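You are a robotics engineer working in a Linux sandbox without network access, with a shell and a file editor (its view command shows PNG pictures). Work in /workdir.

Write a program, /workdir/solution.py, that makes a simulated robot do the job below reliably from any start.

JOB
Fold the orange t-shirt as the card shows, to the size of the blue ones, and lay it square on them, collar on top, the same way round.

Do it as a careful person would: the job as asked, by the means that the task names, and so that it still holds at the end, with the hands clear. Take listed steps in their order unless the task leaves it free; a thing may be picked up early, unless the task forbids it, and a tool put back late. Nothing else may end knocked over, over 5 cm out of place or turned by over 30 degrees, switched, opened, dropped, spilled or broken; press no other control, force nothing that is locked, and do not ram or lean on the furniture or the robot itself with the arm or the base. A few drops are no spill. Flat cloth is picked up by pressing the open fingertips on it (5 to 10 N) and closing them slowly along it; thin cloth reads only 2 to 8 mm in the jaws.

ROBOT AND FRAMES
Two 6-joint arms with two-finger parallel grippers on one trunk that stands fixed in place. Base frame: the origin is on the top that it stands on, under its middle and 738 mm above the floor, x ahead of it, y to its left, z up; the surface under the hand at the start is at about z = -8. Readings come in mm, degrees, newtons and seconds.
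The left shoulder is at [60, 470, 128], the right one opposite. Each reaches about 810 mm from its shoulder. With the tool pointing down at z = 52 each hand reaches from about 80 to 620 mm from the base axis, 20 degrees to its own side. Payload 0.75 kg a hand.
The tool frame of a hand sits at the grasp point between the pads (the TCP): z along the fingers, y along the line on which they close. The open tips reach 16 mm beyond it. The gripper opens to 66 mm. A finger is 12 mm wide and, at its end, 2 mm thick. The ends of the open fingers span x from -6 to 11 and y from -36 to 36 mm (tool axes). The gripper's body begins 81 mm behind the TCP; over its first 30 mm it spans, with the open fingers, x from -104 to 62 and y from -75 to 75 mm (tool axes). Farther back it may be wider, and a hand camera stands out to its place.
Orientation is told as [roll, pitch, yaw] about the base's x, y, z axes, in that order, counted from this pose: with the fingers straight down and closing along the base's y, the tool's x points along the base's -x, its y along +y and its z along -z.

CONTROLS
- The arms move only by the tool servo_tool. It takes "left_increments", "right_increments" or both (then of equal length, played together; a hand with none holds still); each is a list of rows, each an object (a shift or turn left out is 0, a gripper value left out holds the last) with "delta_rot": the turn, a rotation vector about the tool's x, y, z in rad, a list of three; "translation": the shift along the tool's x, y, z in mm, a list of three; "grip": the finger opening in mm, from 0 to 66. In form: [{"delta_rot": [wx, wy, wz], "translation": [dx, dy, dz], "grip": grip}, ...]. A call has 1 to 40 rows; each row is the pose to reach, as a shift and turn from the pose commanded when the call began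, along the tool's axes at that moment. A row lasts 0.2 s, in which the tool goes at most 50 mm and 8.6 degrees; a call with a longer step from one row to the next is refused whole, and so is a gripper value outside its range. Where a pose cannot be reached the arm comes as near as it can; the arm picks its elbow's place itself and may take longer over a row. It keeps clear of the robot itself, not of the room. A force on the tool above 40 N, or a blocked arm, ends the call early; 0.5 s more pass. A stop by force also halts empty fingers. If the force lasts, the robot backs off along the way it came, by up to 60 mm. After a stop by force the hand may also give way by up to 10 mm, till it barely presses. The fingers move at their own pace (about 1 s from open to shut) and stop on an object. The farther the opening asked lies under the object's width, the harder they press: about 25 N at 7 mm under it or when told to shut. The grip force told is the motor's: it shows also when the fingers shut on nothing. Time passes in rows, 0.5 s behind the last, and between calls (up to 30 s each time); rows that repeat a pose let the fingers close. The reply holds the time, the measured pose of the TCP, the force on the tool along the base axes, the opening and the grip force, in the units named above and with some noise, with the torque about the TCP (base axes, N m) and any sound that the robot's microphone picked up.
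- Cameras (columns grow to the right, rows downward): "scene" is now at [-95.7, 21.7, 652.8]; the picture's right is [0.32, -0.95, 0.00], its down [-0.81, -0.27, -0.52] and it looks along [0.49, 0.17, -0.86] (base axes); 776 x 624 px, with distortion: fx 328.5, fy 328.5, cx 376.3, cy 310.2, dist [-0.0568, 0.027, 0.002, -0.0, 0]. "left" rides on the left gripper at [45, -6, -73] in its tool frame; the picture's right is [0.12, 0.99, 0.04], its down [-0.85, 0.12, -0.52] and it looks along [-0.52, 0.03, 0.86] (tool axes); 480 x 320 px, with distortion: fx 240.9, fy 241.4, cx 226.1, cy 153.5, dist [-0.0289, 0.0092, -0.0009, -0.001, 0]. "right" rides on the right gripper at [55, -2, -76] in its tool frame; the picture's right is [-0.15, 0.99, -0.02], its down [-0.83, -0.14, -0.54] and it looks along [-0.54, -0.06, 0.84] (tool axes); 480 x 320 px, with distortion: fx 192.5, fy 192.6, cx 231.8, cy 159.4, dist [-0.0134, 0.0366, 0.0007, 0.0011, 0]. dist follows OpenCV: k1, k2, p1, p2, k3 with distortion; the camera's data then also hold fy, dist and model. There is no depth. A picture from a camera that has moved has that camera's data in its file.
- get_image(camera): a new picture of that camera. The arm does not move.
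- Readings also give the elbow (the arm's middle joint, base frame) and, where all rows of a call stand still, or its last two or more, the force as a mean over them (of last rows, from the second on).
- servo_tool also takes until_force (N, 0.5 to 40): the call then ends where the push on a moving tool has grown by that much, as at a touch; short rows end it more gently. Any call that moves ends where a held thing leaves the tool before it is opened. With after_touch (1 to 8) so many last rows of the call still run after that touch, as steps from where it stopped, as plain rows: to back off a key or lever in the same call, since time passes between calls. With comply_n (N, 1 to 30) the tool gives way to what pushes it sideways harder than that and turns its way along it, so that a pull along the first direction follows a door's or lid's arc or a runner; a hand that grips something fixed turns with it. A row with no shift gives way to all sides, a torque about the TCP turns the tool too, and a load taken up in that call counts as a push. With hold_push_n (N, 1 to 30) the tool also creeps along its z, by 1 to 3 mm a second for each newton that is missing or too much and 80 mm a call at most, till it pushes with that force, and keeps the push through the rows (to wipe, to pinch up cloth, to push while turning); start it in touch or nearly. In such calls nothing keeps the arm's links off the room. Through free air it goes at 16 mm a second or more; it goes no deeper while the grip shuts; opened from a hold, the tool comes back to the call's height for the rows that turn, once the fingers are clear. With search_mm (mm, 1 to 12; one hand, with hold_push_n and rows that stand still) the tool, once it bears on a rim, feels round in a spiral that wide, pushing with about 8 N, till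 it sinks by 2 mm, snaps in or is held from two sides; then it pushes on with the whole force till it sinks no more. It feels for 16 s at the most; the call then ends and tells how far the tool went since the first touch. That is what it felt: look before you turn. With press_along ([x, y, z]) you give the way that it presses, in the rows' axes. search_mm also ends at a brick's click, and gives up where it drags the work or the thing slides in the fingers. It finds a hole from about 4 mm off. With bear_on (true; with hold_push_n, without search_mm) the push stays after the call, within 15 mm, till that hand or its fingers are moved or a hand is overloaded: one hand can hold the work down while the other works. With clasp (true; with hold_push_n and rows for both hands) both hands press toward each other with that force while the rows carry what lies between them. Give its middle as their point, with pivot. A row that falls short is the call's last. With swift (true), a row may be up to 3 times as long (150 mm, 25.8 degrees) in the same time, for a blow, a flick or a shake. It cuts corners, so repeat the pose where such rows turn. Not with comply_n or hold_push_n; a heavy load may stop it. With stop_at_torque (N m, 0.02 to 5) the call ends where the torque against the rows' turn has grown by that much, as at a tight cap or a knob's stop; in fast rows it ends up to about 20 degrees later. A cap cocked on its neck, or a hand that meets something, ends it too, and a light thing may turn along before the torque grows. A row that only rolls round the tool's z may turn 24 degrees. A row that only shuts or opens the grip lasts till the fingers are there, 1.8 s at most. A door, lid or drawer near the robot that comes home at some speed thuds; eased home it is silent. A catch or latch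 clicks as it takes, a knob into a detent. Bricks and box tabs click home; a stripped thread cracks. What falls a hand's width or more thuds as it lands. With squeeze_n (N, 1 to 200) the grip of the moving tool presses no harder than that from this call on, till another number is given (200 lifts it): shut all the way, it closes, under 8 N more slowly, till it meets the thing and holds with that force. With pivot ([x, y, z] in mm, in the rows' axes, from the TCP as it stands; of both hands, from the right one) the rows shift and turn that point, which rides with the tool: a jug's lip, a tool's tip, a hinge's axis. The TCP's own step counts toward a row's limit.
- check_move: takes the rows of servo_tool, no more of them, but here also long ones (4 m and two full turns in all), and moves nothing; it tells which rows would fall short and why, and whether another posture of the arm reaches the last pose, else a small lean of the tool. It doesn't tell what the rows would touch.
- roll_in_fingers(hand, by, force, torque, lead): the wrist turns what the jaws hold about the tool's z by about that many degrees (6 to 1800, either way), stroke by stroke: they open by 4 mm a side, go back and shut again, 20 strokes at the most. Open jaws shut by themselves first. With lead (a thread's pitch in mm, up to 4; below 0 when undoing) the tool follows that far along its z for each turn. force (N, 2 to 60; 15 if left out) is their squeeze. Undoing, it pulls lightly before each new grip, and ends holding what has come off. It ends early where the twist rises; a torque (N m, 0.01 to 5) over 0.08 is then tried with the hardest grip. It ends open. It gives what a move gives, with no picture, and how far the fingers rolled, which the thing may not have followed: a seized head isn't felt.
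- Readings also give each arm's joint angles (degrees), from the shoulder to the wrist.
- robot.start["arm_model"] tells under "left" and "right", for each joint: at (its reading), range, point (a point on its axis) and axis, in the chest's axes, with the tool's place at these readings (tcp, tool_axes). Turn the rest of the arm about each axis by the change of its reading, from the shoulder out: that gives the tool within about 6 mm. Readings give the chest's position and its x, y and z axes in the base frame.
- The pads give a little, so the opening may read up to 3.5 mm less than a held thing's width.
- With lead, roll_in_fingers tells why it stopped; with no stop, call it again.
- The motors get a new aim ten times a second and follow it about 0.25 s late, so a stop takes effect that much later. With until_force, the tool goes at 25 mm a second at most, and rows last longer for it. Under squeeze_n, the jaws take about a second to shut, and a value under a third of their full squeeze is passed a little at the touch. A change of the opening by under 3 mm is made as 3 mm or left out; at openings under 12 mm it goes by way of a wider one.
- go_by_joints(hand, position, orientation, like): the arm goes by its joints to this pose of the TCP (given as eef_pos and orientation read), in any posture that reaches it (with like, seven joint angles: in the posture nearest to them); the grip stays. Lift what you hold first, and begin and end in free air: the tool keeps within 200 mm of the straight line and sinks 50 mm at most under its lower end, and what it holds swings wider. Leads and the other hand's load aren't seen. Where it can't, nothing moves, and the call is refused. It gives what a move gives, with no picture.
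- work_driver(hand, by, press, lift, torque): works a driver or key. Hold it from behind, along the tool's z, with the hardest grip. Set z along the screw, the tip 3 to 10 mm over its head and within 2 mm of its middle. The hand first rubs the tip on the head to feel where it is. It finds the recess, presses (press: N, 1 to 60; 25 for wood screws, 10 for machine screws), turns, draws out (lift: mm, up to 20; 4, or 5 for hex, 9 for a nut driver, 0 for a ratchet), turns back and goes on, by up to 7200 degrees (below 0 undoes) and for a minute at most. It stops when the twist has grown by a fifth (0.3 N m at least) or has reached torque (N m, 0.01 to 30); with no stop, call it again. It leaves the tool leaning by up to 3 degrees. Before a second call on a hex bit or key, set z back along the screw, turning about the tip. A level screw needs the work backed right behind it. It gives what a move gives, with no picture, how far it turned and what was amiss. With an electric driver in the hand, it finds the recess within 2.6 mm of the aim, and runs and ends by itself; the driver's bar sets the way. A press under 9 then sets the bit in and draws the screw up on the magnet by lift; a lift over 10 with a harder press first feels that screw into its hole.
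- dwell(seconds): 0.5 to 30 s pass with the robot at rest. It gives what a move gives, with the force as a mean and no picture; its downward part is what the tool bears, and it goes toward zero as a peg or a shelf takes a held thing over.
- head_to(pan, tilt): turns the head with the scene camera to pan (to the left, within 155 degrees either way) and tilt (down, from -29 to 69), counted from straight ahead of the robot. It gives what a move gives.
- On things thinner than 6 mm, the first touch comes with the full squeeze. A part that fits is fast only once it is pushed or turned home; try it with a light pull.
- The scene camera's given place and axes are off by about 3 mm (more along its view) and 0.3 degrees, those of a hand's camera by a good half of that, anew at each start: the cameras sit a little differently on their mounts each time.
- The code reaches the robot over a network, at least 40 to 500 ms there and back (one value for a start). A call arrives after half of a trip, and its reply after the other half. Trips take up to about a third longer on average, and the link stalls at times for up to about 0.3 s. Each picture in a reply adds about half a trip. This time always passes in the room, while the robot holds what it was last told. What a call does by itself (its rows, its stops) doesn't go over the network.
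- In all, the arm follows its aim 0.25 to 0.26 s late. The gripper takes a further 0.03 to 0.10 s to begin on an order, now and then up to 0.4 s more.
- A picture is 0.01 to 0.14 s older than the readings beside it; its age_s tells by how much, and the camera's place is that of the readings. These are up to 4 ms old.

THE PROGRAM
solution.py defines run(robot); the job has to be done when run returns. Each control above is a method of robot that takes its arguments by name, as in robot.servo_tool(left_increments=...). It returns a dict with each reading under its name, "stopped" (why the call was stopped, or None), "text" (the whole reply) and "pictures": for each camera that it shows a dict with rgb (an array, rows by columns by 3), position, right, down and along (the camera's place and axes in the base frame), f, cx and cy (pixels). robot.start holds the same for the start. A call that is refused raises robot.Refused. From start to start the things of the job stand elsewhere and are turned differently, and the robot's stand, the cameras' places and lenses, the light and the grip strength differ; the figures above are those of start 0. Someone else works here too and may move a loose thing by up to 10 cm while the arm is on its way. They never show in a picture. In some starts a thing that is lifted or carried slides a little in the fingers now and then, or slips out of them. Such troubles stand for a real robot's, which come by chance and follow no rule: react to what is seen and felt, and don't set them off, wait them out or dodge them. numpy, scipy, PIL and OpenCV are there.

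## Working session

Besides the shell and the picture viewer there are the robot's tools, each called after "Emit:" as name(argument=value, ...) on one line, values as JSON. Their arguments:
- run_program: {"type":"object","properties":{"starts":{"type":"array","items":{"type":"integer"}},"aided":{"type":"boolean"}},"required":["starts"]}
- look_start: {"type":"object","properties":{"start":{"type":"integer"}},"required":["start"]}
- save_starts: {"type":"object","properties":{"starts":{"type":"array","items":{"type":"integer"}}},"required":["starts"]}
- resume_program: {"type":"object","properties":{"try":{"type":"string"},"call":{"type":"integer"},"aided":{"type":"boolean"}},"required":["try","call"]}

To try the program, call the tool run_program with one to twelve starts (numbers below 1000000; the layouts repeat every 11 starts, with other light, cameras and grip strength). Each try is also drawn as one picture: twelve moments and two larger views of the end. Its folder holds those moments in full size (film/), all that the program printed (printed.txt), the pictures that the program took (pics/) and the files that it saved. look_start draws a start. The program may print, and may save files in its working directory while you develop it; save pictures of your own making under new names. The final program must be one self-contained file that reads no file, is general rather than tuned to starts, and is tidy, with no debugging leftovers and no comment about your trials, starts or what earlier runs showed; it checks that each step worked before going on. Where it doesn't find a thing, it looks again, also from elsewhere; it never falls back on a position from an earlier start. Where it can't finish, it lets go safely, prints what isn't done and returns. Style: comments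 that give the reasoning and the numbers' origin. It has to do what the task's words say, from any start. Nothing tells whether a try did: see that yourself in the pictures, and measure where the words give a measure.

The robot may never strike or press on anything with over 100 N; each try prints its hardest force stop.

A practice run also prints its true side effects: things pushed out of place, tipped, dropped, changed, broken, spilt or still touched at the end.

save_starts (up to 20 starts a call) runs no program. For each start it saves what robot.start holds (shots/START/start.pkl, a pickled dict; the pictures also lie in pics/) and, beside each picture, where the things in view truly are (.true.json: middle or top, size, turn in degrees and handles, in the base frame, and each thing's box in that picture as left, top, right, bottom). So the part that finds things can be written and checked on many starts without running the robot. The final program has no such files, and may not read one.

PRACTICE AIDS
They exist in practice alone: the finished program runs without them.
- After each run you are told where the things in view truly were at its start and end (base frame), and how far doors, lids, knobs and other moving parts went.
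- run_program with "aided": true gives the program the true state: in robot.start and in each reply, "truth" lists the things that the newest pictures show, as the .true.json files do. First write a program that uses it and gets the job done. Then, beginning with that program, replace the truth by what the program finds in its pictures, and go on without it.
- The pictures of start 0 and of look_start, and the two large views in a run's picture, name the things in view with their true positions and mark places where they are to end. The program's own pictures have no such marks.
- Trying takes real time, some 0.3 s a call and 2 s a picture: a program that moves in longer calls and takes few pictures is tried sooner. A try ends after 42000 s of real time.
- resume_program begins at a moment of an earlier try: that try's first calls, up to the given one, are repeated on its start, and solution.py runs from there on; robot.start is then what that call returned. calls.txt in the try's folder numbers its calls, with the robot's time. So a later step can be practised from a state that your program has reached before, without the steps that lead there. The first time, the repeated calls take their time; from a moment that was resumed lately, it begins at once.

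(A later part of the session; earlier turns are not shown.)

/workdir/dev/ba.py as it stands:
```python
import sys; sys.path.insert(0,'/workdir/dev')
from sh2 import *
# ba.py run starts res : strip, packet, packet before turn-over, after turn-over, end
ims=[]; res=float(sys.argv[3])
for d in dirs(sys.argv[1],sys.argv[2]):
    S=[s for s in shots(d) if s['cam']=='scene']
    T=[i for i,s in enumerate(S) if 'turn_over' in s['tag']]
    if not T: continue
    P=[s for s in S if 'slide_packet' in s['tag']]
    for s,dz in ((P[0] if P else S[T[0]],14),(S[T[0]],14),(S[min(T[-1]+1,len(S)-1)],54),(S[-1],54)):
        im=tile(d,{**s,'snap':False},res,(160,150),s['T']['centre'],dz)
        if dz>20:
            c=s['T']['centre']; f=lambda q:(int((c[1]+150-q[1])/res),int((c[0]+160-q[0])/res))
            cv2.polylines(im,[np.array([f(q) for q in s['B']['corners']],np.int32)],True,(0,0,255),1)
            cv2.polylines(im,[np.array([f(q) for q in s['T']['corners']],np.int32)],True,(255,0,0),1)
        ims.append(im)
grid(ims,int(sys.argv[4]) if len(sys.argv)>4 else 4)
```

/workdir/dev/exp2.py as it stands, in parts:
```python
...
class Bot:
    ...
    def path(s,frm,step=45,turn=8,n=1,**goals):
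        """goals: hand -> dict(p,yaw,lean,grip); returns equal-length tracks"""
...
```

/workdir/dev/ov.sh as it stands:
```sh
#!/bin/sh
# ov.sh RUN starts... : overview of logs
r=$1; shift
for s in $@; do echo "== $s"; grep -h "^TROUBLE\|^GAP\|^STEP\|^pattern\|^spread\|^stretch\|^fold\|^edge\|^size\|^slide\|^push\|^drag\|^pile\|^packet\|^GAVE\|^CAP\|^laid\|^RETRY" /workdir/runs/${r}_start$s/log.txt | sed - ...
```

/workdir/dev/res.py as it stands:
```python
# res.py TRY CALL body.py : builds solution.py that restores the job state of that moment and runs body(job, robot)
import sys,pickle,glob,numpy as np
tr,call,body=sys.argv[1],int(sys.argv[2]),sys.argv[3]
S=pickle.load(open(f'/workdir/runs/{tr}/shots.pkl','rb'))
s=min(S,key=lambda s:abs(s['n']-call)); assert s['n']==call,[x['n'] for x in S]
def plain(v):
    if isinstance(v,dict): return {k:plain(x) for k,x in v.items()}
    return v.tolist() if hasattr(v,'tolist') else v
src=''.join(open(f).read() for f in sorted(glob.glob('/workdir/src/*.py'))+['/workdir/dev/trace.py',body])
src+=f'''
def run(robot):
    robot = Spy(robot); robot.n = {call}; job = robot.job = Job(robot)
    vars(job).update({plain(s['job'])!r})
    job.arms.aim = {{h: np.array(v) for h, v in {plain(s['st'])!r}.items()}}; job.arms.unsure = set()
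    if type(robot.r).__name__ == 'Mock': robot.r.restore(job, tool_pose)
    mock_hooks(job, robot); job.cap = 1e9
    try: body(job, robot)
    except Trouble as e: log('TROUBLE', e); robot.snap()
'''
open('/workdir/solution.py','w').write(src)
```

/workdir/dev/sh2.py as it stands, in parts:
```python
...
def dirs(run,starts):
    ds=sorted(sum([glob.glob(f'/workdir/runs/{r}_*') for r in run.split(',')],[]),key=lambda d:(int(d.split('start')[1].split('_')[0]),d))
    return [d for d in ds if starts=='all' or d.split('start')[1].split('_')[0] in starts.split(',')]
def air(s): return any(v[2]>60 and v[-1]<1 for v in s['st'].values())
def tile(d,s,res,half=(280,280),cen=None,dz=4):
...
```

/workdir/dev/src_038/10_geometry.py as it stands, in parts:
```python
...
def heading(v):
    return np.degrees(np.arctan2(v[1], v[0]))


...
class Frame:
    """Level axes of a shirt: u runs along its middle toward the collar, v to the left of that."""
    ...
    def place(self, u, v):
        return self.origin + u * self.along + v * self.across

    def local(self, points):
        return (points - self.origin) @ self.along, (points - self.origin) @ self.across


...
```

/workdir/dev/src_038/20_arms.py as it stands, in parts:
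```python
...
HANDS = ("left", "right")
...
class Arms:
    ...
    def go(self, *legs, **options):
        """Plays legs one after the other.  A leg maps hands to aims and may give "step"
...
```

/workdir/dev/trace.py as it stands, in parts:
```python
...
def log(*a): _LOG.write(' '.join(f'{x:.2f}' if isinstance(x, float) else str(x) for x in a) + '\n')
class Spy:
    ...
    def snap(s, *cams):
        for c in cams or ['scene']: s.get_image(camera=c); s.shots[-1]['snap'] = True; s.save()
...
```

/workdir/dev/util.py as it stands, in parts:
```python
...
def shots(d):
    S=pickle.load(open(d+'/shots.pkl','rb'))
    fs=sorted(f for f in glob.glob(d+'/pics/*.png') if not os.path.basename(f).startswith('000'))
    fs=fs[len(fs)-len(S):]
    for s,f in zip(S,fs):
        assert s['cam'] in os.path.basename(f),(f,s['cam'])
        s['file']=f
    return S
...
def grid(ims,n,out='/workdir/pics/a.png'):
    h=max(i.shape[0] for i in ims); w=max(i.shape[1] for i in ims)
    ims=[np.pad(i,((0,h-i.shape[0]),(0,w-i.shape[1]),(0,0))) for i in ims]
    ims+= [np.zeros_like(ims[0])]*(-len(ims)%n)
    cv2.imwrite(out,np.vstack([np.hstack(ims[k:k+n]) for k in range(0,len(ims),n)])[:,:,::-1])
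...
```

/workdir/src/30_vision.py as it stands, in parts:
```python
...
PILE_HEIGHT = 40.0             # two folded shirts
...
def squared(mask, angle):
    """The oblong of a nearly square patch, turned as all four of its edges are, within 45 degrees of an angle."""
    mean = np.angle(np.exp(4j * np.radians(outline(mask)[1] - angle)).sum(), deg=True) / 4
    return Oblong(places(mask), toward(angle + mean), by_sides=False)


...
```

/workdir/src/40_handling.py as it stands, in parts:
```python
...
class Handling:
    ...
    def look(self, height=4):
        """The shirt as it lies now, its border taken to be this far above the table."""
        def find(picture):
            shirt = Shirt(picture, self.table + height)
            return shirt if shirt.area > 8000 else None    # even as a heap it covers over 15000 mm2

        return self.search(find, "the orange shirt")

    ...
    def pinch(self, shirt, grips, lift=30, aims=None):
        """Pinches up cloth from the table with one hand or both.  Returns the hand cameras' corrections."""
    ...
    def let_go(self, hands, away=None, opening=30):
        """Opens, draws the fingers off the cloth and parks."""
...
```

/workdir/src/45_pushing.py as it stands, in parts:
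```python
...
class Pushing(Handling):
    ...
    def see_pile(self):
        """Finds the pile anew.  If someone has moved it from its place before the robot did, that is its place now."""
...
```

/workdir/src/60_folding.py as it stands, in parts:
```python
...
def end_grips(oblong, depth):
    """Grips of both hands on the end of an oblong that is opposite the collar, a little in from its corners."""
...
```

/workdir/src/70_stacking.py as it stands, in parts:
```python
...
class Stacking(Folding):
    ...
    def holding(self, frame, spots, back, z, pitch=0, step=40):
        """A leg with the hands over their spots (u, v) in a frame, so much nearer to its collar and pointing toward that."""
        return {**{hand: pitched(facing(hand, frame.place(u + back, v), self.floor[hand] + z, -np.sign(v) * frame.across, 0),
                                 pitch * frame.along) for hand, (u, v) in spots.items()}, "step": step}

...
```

```bash
cd /workdir; sh dev/ov.sh 041 0 1 2 3 4 5 6 7 8 9 10 13 | grep -v "^pile\|STEP heap"
```

```text
== 0
pat 45596 21 100 hem 140 sh 173;stretch 440 409;STEP diagonal
pat 71792 41 25 hem 207 sh 0;stretch 275 261;STEP shoulders
pat 129734 69 175 hem 26 sh 10 up True;stretch 298 283;STEP hem
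pat 132082 85 5 hem 38 sh 10;spread [100 0] 8 w 300 l 410 sl 186 miss 16;stretch 298 283;STEP hem
pat 137724 98 5 hem 18 sh 0;spread [85 -0] 8 w 301 l 425 sl 175 miss 9;stretch 298 283;STEP hem
pat 139198 92 0 hem 8 sh 0;spread [103 3] 2 w 302 l 424 sl 190 miss 5
fold 59 55;edge [95 10] 1 [98 67];fold 91 55;size [306 17] 6 w 169 l 423 beyond 7 fill 0;size [416 34] -1 w 172 l 204 beyond 5 fill 0
slide [416 34] -1 172 204 -> [280 190] -180;pile [314 -378] 4 168 216;drag right [-29 318] -4;pile [286 -64] -1 166 216;packet [285 186] 165 173 222;pile [281 -59] 6 179 241;push left 270 [47 89] -> [223 -202] 6;pile [244 -193] 13 176 242;push right 180 [107 2] -> [227 -203] 5;pile [215 -198] 8 178 231;
== 1
pat 43779 26 -80 hem 194 sh 167;stretch 480 472;STEP diagonal
pat 104552 48 40 hem 190 sh 4;stretch 275 260;STEP shoulders
pat 134311 91 180 hem 23 sh 2 up True;stretch 298 282;STEP hem
pat 118652 61 0 hem 37 sh 10;stretch 298 279;STEP hem
pat 128498 86 -5 hem 23 sh 18;spread [82 -3] -3 w 285 l 424 sl 183 miss 12;stretch 298 283;STEP hem
pat 136587 108 0 hem 5 sh 0;spread [112 -4] -0 w 302 l 424 sl 188 miss 2
fold 61 62;edge [107 3] -1 [94 81];fold 95 59;size [316 4] -0 w 167 l 409 beyond 12 fill 0;size [426 4 ] -0 w 172 l 197 beyond 10 fill 0
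slide [426 4 ] -0 172 197 -> [280 190] -180;pile [316 -380] 0 166 212;drag right [-31 320] -0;pile [287 -70] -0 164 213;packet [280 183] 162 168 210;pile [281 -71] 1 173 227;push left 270 [10 88] -> [267 -225] 1;pile [276 -223] 8 168 227;
== 2
pat 54004 26 -105 hem 142 sh 185;stretch 480 469;STEP diagonal
pat 79655 32 -120 hem 31 sh 184;stretch 298 281;STEP hem
pat 140202 81 5 hem 10 sh 7;spread [127 -7] 5 w 309 l 423 sl 215 miss 1
fold 84 65;edge [111 8] 4 [78 82];fold 85 60;size [311 23] 1 w 155 l 415 beyond 15 fill 0;size [415 21] -0 w 168 l 207 beyond 5 fill 0
slide [415 21] -0 168 207 -> [280 -190] -0;pile [317 380] -179 169 212;drag left [7 -320] -0;pile [328 65] 176 165 209;packet [284 -185 ] 0 172 204;TROUBLE eased ['right'];TROUBLE eased ['right'];pile [338 64] 170 192 249;push right 270 [-40 89] -> [284 241] -178;pile [298 237] -177 190 248;push left 270 [8 89] -> [310 301] -161;pile [307 300 ] -160 193 246;
== 3
pat 43044 27 -35 hem 254 sh 100;TROUBLE lay_anew the shirt is not where it was seen;STEP failed
pat 33981 18 40 hem 149 sh 248;stretch 480 473;STEP diagonal
pat 97623 59 40 hem 208 sh 2;stretch 275 261;STEP shoulders
pat 138380 83 175 hem 27 sh 6 up True;stretch 298 274;STEP hem
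pat 119580 64 -5 hem 51 sh 18;stretch 298 274;STEP hem
pat 124427 66 -5 hem 58 sh 2;spread [102 0] -3 w 305 l 380 sl 194 miss 35;stretch 275 263;STEP shoulders
pat 131655 78 180 hem 29 sh 13 up True;CAP;
== 4
pat 48290 21 110 hem 115 sh 192;stretch 480 470;STEP diagonal
pat 88576 47 120 hem 37 sh 156;TROUBLE eased ['left'];stretch 298 294;STEP hem
pat 123821 81 0 hem 11 sh 33 up True;TROUBLE lay_anew the left hand holds nothing;STEP failed
pat 123359 77 -5 hem 12 sh 31 up True;stretch 275 260;STEP sideways
pat 109323 43 85 hem 33 sh 55;TROUBLE lay_anew the right hand holds nothing;STEP failed
pat 109076 49 80 hem 56 sh 54;stretch 298 281;STEP hem
pat 129000 62 -5 hem 45 sh 7;spread [120 2] -3 w 312 l 393 sl 199 miss 20;stretch 298 280;STEP hem
pat 122979 61 -10 hem 40 sh 28;spread [119 -9] -9 w 312 l 390 sl 159 miss 34;CAP;
== 5
pat 43218 21 100 hem 149 sh 168;stretch 480 477;STEP diagonal
pat 98695 55 -40 hem 209 sh 2 up True;stretch 275 264;STEP sideways
pat 118431 71 -85 hem 18 sh 51;stretch 298 283;STEP hem
pat 140853 93 0 hem 4 sh 0;spread [119 -6] -0 w 306 l 423 sl 202 miss 0
fold 84 61;edge [116 0] -1 [88 91];fold 83 66;size [327 -6] -6 w 170 l 407 beyond 14 fill 0;GAP 6 23;GAP 9 63;size [426 -21] -14 w 183 l 205 beyond 20 fill 0
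slide [426 -20] -14 183 205 -> [280 -190] -0;pile [334 369] -179 175 207;drag left [-9 -309] -0;pile [328 67] 178 170 208;packet [286 -180] -5 187 210;pile [336 65] 176 193 230;push right 270 [-8 89] -> [345 235] 135;pile [340 214] 139 204 234;push left 270 [-27 89] -> [364 275 ] 135;pile [358 266] 140 203 234;
== 6
pat 51355 28 -110 hem 145 sh 199;stretch 480 469;STEP diagonal
pat 88107 46 -115 hem 36 sh 157;stretch 298 281;STEP hem
pat 128517 81 5 hem 14 sh 14;spread [110 -10] 5 w 288 l 416 sl 183 miss 13;stretch 298 283;STEP hem
pat 130206 78 5 hem 18 sh 2;spread [110 -4] 4 w 299 l 424 sl 175 miss 4
fold 52 60;edge [98 -12] 6 [103 86];fold 80 62;size [311 22] 7 w 178 l 419 beyond 19 fill 0;size [426 39 ] 8 w 185 l 205 beyond 15 fill 0
slide [426 38] 8 185 205 -> [280 -190] -0;pile [298 392] -176 179 212;drag left [26 -332] -3;pile [328 65] 177 175 213;packet [282 -179 ] 1 187 203;pile [340 66] 178 183 244;push right 270 [-40 89] -> [265 284] 164;pile [273 263] 171 174 244;push left 270 [16 89] -> [318 395] 179;pile [312 388] -174 176 239;
== 7
pat 43712 31 -80 hem 197 sh 157;stretch 480 477;STEP diagonal
pat 95926 63 40 hem 205 sh 3;stretch 275 255;STEP shoulders
pat 137647 89 180 hem 24 sh 0 up True;stretch 298 286;STEP hem
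pat 137232 88 5 hem 29 sh 10;spread [76 7] 5 w 295 l 437 sl 215 miss 19;stretch 298 279;STEP hem
pat 139732 65 0 hem 14 sh 0;spread [95 0] 0 w 298 l 444 sl 194 miss 5;stretch 298 282;STEP hem
pat 139790 87 0 hem 21 sh 0;spread [112 3] 1 w 302 l 436 sl 202 miss 6
fold 86 48;TROUBLE fold_left_side stopped in row 4 (left hand): the held thing left the tool; the commanded pose is now the measure;fold 84 47;TROUBLE fold_left_side stopped in row 4 (left hand): the held thing left the tool; the commanded pose is now the measure;fold 79 50;edge [102 0] 2 [103 85];fold 93 52;size [319 18] 0 w 171 l 430 beyond 8 fill 0;TROUBLE fold_hem_up the cloth is out of reach there;TROUBLE fold_hem_up the cloth is out of reach there;TROUBLE fold_hem_up the cloth is out of reach there;GAVE UP the cloth is out of reach there;
== 8
pat 46624 20 110 hem 131 sh 200;stretch 480 471;STEP diagonal
pat 89518 42 35 hem 216 sh 7;stretch 275 261;STEP shoulders
pat 125056 84 175 hem 14 sh 9 up True;stretch 298 292;STEP hem
pat 135041 72 0 hem 22 sh 0;spread [80 -2] 2 w 301 l 441 sl 192 miss 9;stretch 298 275;STEP hem
pat 129790 71 0 hem 6 sh 1;spread [100 3] 1 w 299 l 439 sl 177 miss 11;TROUBLE fold_left_side the left hand holds nothing
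fold 31 57;edge [88 16] 0 [123 71];fold 88 49;size [298 19] 6 w 187 l 428 beyond 23 fill 0;TROUBLE eased ['right'];size [413 32] 7 w 217 l 207 beyond 18 fill 0;GAVE UP the shirt is folded to 217 by 208 mm, with 19 mm sticking out;
== 9
pat 41059 20 45 hem 117 sh 212;TROUBLE eased ['right'];TROUBLE lay_anew the right hand holds nothing;GAP 8 191;STEP failed
pat 32458 17 180 hem 257 sh 138;stretch 480 473;STEP diagonal
pat 85955 52 -50 hem 198 sh 5 up True;stretch 275 264;STEP sideways
pat 104614 46 -85 hem 45 sh 60;stretch 298 269;STEP hem
pat 132843 77 0 hem 34 sh 13;spread [83 -12] 4 w 309 l 410 sl 185 miss 15;stretch 294 273;STEP hem
pat 129339 73 5 hem 39 sh 9;spread [102 -11] 7 w 306 l 404 sl 181 miss 22;CAP;
== 10
pat 48597 22 -60 hem 94 sh 201;stretch 480 470;STEP diagonal
pat 86963 56 -40 hem 231 sh 7;stretch 275 258;STEP sideways
pat 111577 46 -80 hem 41 sh 50;stretch 298 281;STEP hem
pat 134793 77 5 hem 16 sh 4;spread [114 -7] 3 w 310 l 407 sl 193 miss 4;stretch 298 286;STEP hem
pat 138518 85 0 hem 7 sh 0;spread [116 -4] 2 w 312 l 412 sl 192 miss 0
fold 65 61;edge [104 11] 0 [89 67 ];fold 88 58;size [303 6] 5 w 154 l 416 beyond 20 fill 1;size [416 19] 0 w 167 l 205 beyond 14 fill 0
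slide [415 19] 0 167 205 -> [280 -190] -0;pile [325 384] -177 170 210;drag left [-0 -324] -2;pile [330 68] 178 170 207;packet [281 -178] 2 168 204;pile [322 70] 177 174 245;push right 270 [47 89] -> [408 217] 177;pile [405 205 ] 176 171 252;push left 270 [2 89] -> [413 344] -140;pile [411 342] -146 172 257;push left 180 [105 36 ] -> [427 354] -139;pile [419 341] -142 177 256;
== 13
pat 40910 20 100 hem 177 sh 170;stretch 480 472;STEP diagonal
pat 89676 49 -45 hem 221 sh 3;TROUBLE lay_anew the right hand holds nothing;STEP failed
pat 88416 44 -45 hem 215 sh 14;stretch 275 254;STEP sideways
pat 105265 35 -80 hem 48 sh 60;stretch 279 255;STEP hem
pat 125409 82 5 hem 24 sh 18;spread [112 -11] 1 w 293 l 409 sl 151 miss 14;stretch 298 277;STEP hem
pat 136434 85 0 hem 18 sh 4;spread [109 -5] -0 w 309 l 420 sl 195 miss 4
fold 83 57;edge [95 -10] 0 [86 77];fold 68 46;size [308 -11] 0 w 170 l 419 beyond 16 fill 0;TROUBLE eased ['right'];TROUBLE fold_hem_up the right hand holds nothing;TROUBLE eased ['right'];size [409 -3] -5 w 175 l 211 beyond 17 fill 0
slide [409 -3] -4 175 211 -> [280 -190] -0;pile [313 377] 178 169 210;drag left [11 -317] 1;pile [330 68] 178 167 212;packet [289 -183 ] 1 180 219;TROUBLE eased ['right'];TROUBLE eased ['right'];TROUBLE turn_over_onto_pile stopped in row 7 (right hand): the force on the tool passed its limit at 47 N (the readings ;GAVE UP stopped in row 7 (right hand): the force on the tool passed its limit at 47 N (the readings are from after the s;
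```

```bash
cd /workdir && mkdir -p dev/src_041 && cp src/*.py dev/src_041/; python3 dev/ba.py 041 0,1,2,5,6,10 1.5 8; for s in 0 1 2 5 6 10; do echo "== $s" $(grep "^pile" runs/041_start$s/log.txt | awk -v n=0 '{print}' | grep -v "2[2-9][0-9]\.[0-9]*$" | tail -1); grep "servo turn_over_onto_pile |\|get_i turn_over_onto_pile \[" runs/041_start$s/log.txt | tail -4 | sed -E 's/ t=[A-Za-z0-9.]* r=[0-9]* [a-z_]* turn_over_onto_pile//; s/, /,/g; s/([0-9])\.[0-9]*/\1/g; s/ g[0-9]+ F\[[^]]*\]//g; s/ open.*//' | tr '\n' ' ' | cut -c1-330; echo; done
```

```text
== 0 pile [286.9 -64.2] -1.93 166.22 216.97
143 | l [417 3 233 -92 0 -28 4] | r [ 415 -138 222 87 -0 24 6] 144 [[402,-18,37],[373,-110,70],[403,-161,75],[399,14,98],[421,-41,9]] 145 | l [199 11 55 -98 24 -27 3] | r [ 193 -132 54 94 26 25 6] 146 [[350,10,44],[309,-107,31],[319,-156,31],[317,24,37],[401,-43,35]] 

== 1 pile [287.3 -70.2] -0.60 164.05 213.60
143 | l [415 -8 239 -90 2 -30 5] | r [ 417 -133 230 88 -1 24 6] 144 [[424,-15,43],[410,-124,70],[426,-162,99],[425,-14,97],[466,-65,28]] 145 | l [198 -5 60 -96 25 -26 4] | r [ 195 -133 59 95 26 26 6] 146 [[361,9,39],[315,-138,44],[302,-169,47],[320,-7,46],[400,-80,40]] 

== 2 pile [328.7 65.5] 176.85 165.47 209.95
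108 | l [201 138 244 -93 -1 -26 7] | r [199 4 239 86 1 25 4] 109 [[243,-14,56],[244,133,73],[229,143,115],[220,9,119],[213,100,45]] 110 | l [417 122 55 -87 -28 -25 6] | r [411 -10 48 79 -25 27 4] 111 [[264,-31,37],[305,133,33],[313,135,49],[313,0,42],[233,103,35]] 

== 5 pile [328.1 67.5] 178.10 170.17 208.60
123 | l [199 146 238 -92 -0 -25 6] | r [196 -9 233 87 0 25 6 ] 124 [[223,-22,86],[244,163,61],[216,138,115],[234,11,130],[211,101,42]] 125 | l [416 140 50 -85 -28 -25 6] | r [409 -16 43 81 -26 26 5] 126 [[332,-20,11],[299,168,17],[326,138,33],[347,10,40],[237,97,33]] 

== 6 pile [328.4 65.2] 177.57 175.27 213.73
112 | l [201 146 241 -92 -1 -25 6] | r [194 -3 238 87 0 25 6] 113 [[231,24,51],[238,124,81],[200,184,162],[224,-19,135],[216,80,49]] 114 | l [416 133 53 -86 -28 -24 6] | r [412 -12 51 81 -25 26 6] 115 [[269,27,36],[298,117,46],[364,158,45],[336,-20,31],[238,70,37]] 

== 10 pile [330.1 68.4] 178.15 170.20 207.99
132 | l [202 125 243 -91 -1 -25 7] | r [197 3 239 88 0 25 4] 133 [[239,15,45],[235,123,76],[229,175,98],[230,-3,103],[206,74,27]] 134 | l [418 119 57 -85 -28 -25 7 ] | r [413 0 51 81 -25 26 4 ] 135 [[261,9,39],[285,114,43],[298,171,36],[296,4,47],[214,75,39]] 
```

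View /workdir/pics/a.png

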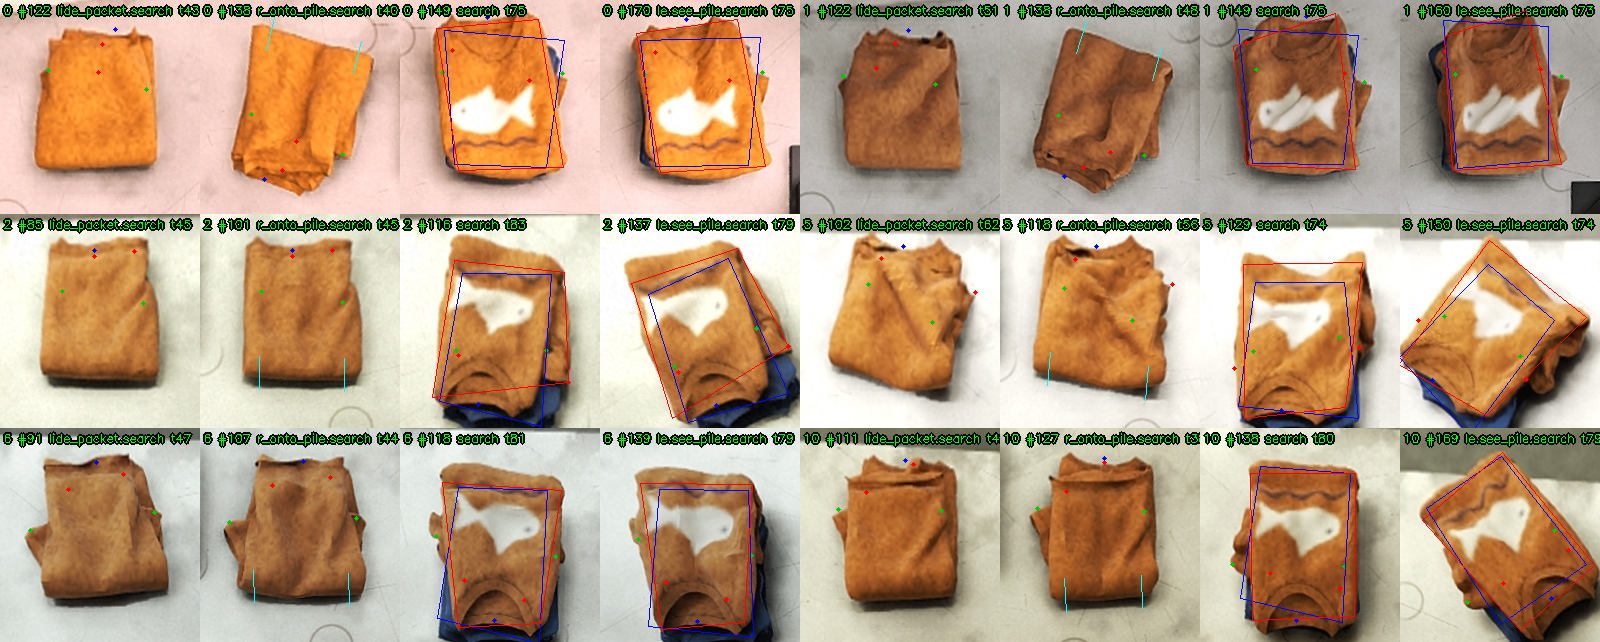

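```bash
cd /workdir && for n in 2 3 4 5; do echo "--- b$n"; cat dev/b$n.py | cut -c1-200 | head -32; done; python3 - <<'EOF'
import sys; sys.path.insert(0,'/workdir/dev')
from sh2 import *
ims=[]
for r in range(13,26):
    for d in dirs(f'{r:03d}','all'):
        try: S=[s for s in shots(d) if s['cam']=='scene']
        except Exception as e: continue
        if not S: continue
        A=[s for s in S if air(s) and s.get('snap')]
        for s in (A[:1] or S[:1])+S[-1:]:
            ims.append(tile(d,{**s,'tag':str(r)},1.7,(160,150),None,20))
grid(ims,8)
EOF
```

```text
--- b2
def body(job, robot):
    arms = job.arms; base = {h: changed(arms.aim[h], lean=[0, -24 * SIDE[h]], yaw=-90 * SIDE[h]) for h in HANDS}
    def leg(x, z, lean=0):
        return {**{h: pitched(changed(base[h], to=[x], z=job.floor[h] + z), [lean, 0]) for h in HANDS}, 'step': 32}
    arms.go(leg(410, 215, 10), leg(390, 165, 15), leg(320, 110, 30), leg(250, 50, 38), leg(225, 16, 38))
    robot.snap('scene', 'left')
    job.let_go(HANDS, away={hand: np.array([-40., 0]) for hand in HANDS}, opening=40)
    job.look(14)
--- b3
def body(job, robot):
    arms = job.arms; shirt = job.look(14); job.pile = find_pile(shirt.picture, job.table)
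    job.pinch_options = dict(squeeze_n=20)
    job.correction = lambda hand, *a: np.array({'left': (2, 1.5), 'right': (-4, 4.5)}[hand])
    grips = {'left': edge_grip(np.array([385, 76.]), np.array([0, -1.]), 36), 'right': edge_grip(np.array([385, -100.]), np.array([0, 1.]), 44)}
    shifts = job.pinch(shirt, grips, lift=14, aims={h: np.array([*grips[h].point, job.floor[h], 0, 0, -SIDE[h] * 22, 0]) for h in HANDS})
    robot.snap()
    def leg(x, z, lean, turn):
        return {**{hand: np.array([*(np.array([x, -8 + SIDE[hand] * 56]) + shifts[hand]), job.floor[hand] + z, -SIDE[hand] * turn, 0, -SIDE[hand] * lean, 0]) for hand in HANDS}, 'step': 32}
    arms.go(leg(380, 40, 40, 15), leg(375, 110, 55, 60), leg(390, 205, 55, 90))
    robot.snap()
    arms.go(leg(375, 150, 55, 110), leg(315, 100, 55, 140), leg(255, 50, 48, 170), leg(230, 16, 42, 180))
    robot.snap('scene', 'left')
    job.let_go(HANDS, away={hand: np.array([0, 50. * SIDE[hand]]) for hand in HANDS}, opening=40)
    job.look(14)
--- b4
def body(job, robot):
    arms = job.arms; shirt = job.look(14); pile = job.pile = find_pile(shirt.picture, job.table)
    def pair(c, phi, z):
        return {h: np.array([*(c + SIDE[h] * 62 * toward(phi)), job.floor[h] + z, phi - 90 - 90 * SIDE[h], *(-26 * SIDE[h] * toward(phi)), 60.]) for h in HANDS}
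    def stroke(c0, c1, p0, p1):
        arms.go(pair(c0, p0, 80), {**pair(c0, p0, 6), 'step': 30}, *[{**pair(c0 + k * (c1 - c0), p0 + k * (p1 - p0), 6), 'step': 25} for k in np.linspace(0, 1, 7)])
        robot.snap()
        job.park()
    stroke(shirt.points.mean(0), np.array([300, -100.]), 60, 150)
    shirt = job.look(14)
    stroke(shirt.points.mean(0), np.array([300, -170.]), 60, 150)
    job.look(14)
    # curved push
    L = 'left'; goal = np.array([320, 130.]); turn = 50.
    way = goal - pile.middle; d = toward(heading(way) - turn / 2); n = pile.across
    through = pile.middle - left_of(d) * np.radians(turn) / np.linalg.norm(way) * 75**2
    contact = through - d * ((through - pile.middle) @ n + pile.width / 2) / (d @ n)
    log('contact', contact, pile.local(contact))
    def aim(k, back=0, z=7):
        r = contact - back * n - pile.middle
        p = pile.middle + k * way + np.linalg.norm(r) * toward(heading(r) + k * turn)
        return {L: np.array([*p, job.floor[L] + z, heading(n) + k * turn, *(25 * toward(heading(n) + k * turn)), 66.]), 'step': 30}
    arms.go({**aim(0, 22, 80), 'step': 48}, aim(0, 22), *[aim(k) for k in np.linspace(0, 1, 6)])
    robot.snap()
    arms.go(aim(1, 20), aim(1, 20, 80)); job.park()
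    p = find_pile(job.picture(), job.table); log('pile', p.middle, heading(p.along), robot.B)
--- b5
def body(job, robot):
    arms = job.arms; shirt = job.look(14); job.pile = find_pile(shirt.picture, job.table)
    job.pinch_options = dict(squeeze_n=20)
    job.correction = lambda hand, *a: np.array({'left': (2, 1.5), 'right': (-4, 4.5)}[hand])
    packet = Oblong(shirt.points, [1, 0])
    grips = job.end_grips(shirt, packet, -1, 30)
    log('grips', [g.point for g in grips.values()])
    shifts = job.pinch(shirt, grips, lift=14, aims={h: np.array([*grips[h].point, job.floor[h], -90 * SIDE[h], 0, -SIDE[h] * 25, 0]) for h in HANDS})
    robot.snap()
    base = {h: changed(arms.aim[h], lean=[0, -25 * SIDE[h]], yaw=-90 * SIDE[h], by=[0, 3 * SIDE[h], 0]) for h in HANDS}
    def leg(x, z, lean=0):
        return {**{h: pitched(changed(base[h], to=[x], z=job.floor[h] + z), [lean, 0]) for h in HANDS}, 'step': 32}
    arms.go(leg(290, 100), leg(300, 235))
    robot.snap('scene', 'left')
    arms.go(leg(300, 200), leg(330, 170, -12), leg(390, 115, -25), leg(450, 50, -30), leg(475, 18, -30))
    robot.snap('scene')
    job.let_go(HANDS, away={hand: np.array([35., 0]) for hand in HANDS}, opening=30)
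    job.look(14)
```

View /workdir/pics/a.png

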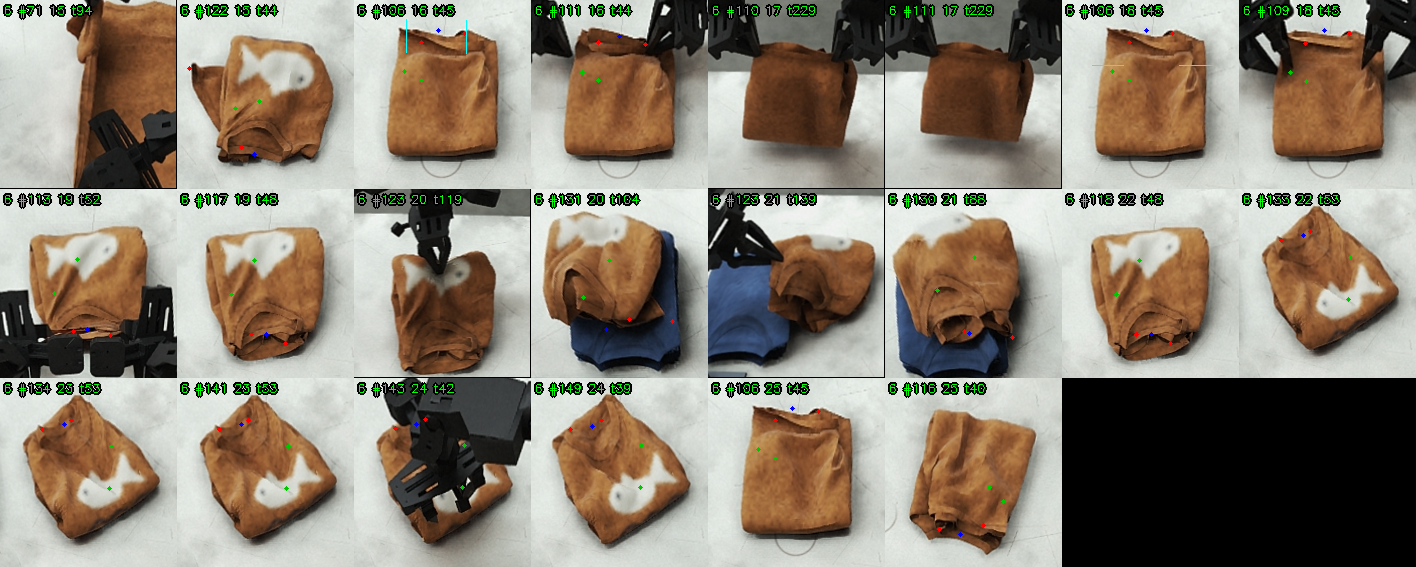

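```bash
cd /workdir && cat > dev/b12.py <<'EOF'
DEPTH = 30
def body(self, robot):
    self.see_pile()
    arms, pile, shirt = self.arms, self.pile, self.look(10)
    packet = squared(shirt.mask, heading(pile.along))
    grips = end_grips(packet, DEPTH)
    spots = {hand: packet.local(grip.point) for hand, grip in grips.items()}
    log('spots', spots, packet.length)
    self.pinch(shirt, grips, lift=14, aims=self.holding(packet, spots, 0, 0))
    robot.snap('scene', 'left', 'right')
    spots = {hand: (u, v + 4 * np.sign(v)) for hand, (u, v) in spots.items()}
    arms.go(*[self.holding(packet, spots, *leg) for leg in ((25, 90), (70, 170), (80, 215), (80, 265))])
    back = Frame(pile.place(pile.length, 0), -pile.along)
    spots = {hand: (0, -v) for hand, (u, v) in spots.items()}
    leg = lambda x, z, p=0: self.holding(back, spots, pile.length - x, z, p, 40)
    arms.go(leg(-5, 265), leg(-5, 245)); robot.snap('scene', 'left', 'right')
    arms.go(leg(0, 215), leg(55, 212), leg(105, 190, 8)); robot.snap('scene')
    arms.go(leg(150, 145, 20), leg(178, 100, 28), leg(190, PILE_HEIGHT + 22, 28)); robot.snap()
    self.let_go(HANDS, away={hand: 22 * pile.along for hand in HANDS})
    self.look(54)
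    log(robot.T['centre'], robot.T['corners']); log(robot.B['corners'])
EOF
python3 dev/res.py 041_start2 101 dev/b12.py
```

```text
(no output)
```

Emit:
resume_program(try="041_start2", call=101, aided=true)

```text
start 2: the program ran to its end; ended at 198 s after 6 calls; force stops 0; side effects: cp pile was pushed out of place; cp tee is still touched; picture: runs/042_start2/film.png
truly, at the start (base frame, mm): orange t-shirt middle [322.0, -84.0, 22.0], its own corners (two of the hem, then the upper outer ends) [[342.0, -37.0, -5.0], [336.0, -102.0, -6.0], [341.0, -170.0, -6.0], [286.0, -18.0, -6.0]], the middle of its top edge [306.0, -139.0, 15.0], 20% lying open; folded blue t-shirt middle [297.0, 303.0, 23.0]; folded blue t-shirt middle [289.0, 306.0, 3.0]
truly, at the end (base frame, mm): orange t-shirt middle [279.0, -185.0, 7.0], its own corners (two of the hem, then the upper outer ends) [[380.0, -221.0, -4.0], [370.0, -179.0, 1.0], [322.0, -130.0, 3.0], [308.0, -246.0, 3.0]], the middle of its top edge [380.0, -180.0, -5.0], 22% lying open; folded blue t-shirt middle [315.0, 65.0, 19.0]; folded blue t-shirt middle [307.0, 72.0, 2.0]
```

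```bash
cd /workdir; cat > dev/r2.sh <<'EOF'
#!/bin/sh
# r2.sh res ncol : compact log + shirt-centred pictures of the newest run
cd /workdir; rm -f pics/a.png; d=$(ls -d runs/0* runs/1* 2>/dev/null | sort | tail -1); r=$(basename $d | cut -c1-3); s=$(basename $d | sed 's/.*start//'); echo $d
grep -v "park\|travel\|sweep\|hover\|pinch.search\|see_pile\|get_i [a-z_.]*$" $d/log.txt | sed -E 's/ t=[A-Za-z0-9.]* r=[0-9]* [a-z_]* [a-z_.]*//; s/np.float64//g; s/, /,/g; s/open 0\.[0-9]* //; s/([0-9])\.[0-9]*/\1/g; s/ +/ /g' | cut -c1-175
python3 - $r $s $@ <<'EOP'
import sys; sys.path.insert(0,'/workdir/dev')
from sh2 import *
d=dirs(sys.argv[1],sys.argv[2])[0]
grid([tile(d,{**s,'tag':'','snap':s.get('snap') and s['st']['left'][2]>130},float(sys.argv[3]),(150,150),s['T']['centre'],54 if s['T']['centre'][2]>25 else 12) for s in shots(d) if s['T'] and not any(k in s['tag'] for k in('pinch','sweep','see_pile'))],int(sys.argv[4]))
EOP
EOF
sh dev/r2.sh 1.0 5
```

```text
runs/042_start2
pile [328 65] 176 165 210
103 [[379,-232,-1],[370,-171,-2],[317,-125,3],[301,-247,3],[379,-171,-5]] top 37 B [[315,65,19],[307,72,2]]
spots {'right': ((22),(49)),'left': ((20),(-60))} 206
106 | l [ 372 -128 1 -89 -2 -29 1] g21 F[-9 15 4] | r [ 371 -234 5 89 -4 26 0 ] g16 F[11 4 2]
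TROUBLE the right hand holds nothing
107[[380,-221,-4],[370,-179,0],[322,-130,3],[308,-246,3],[380,-180,-5]] top 36 B [[315,65,19],[307,72,2]]
```

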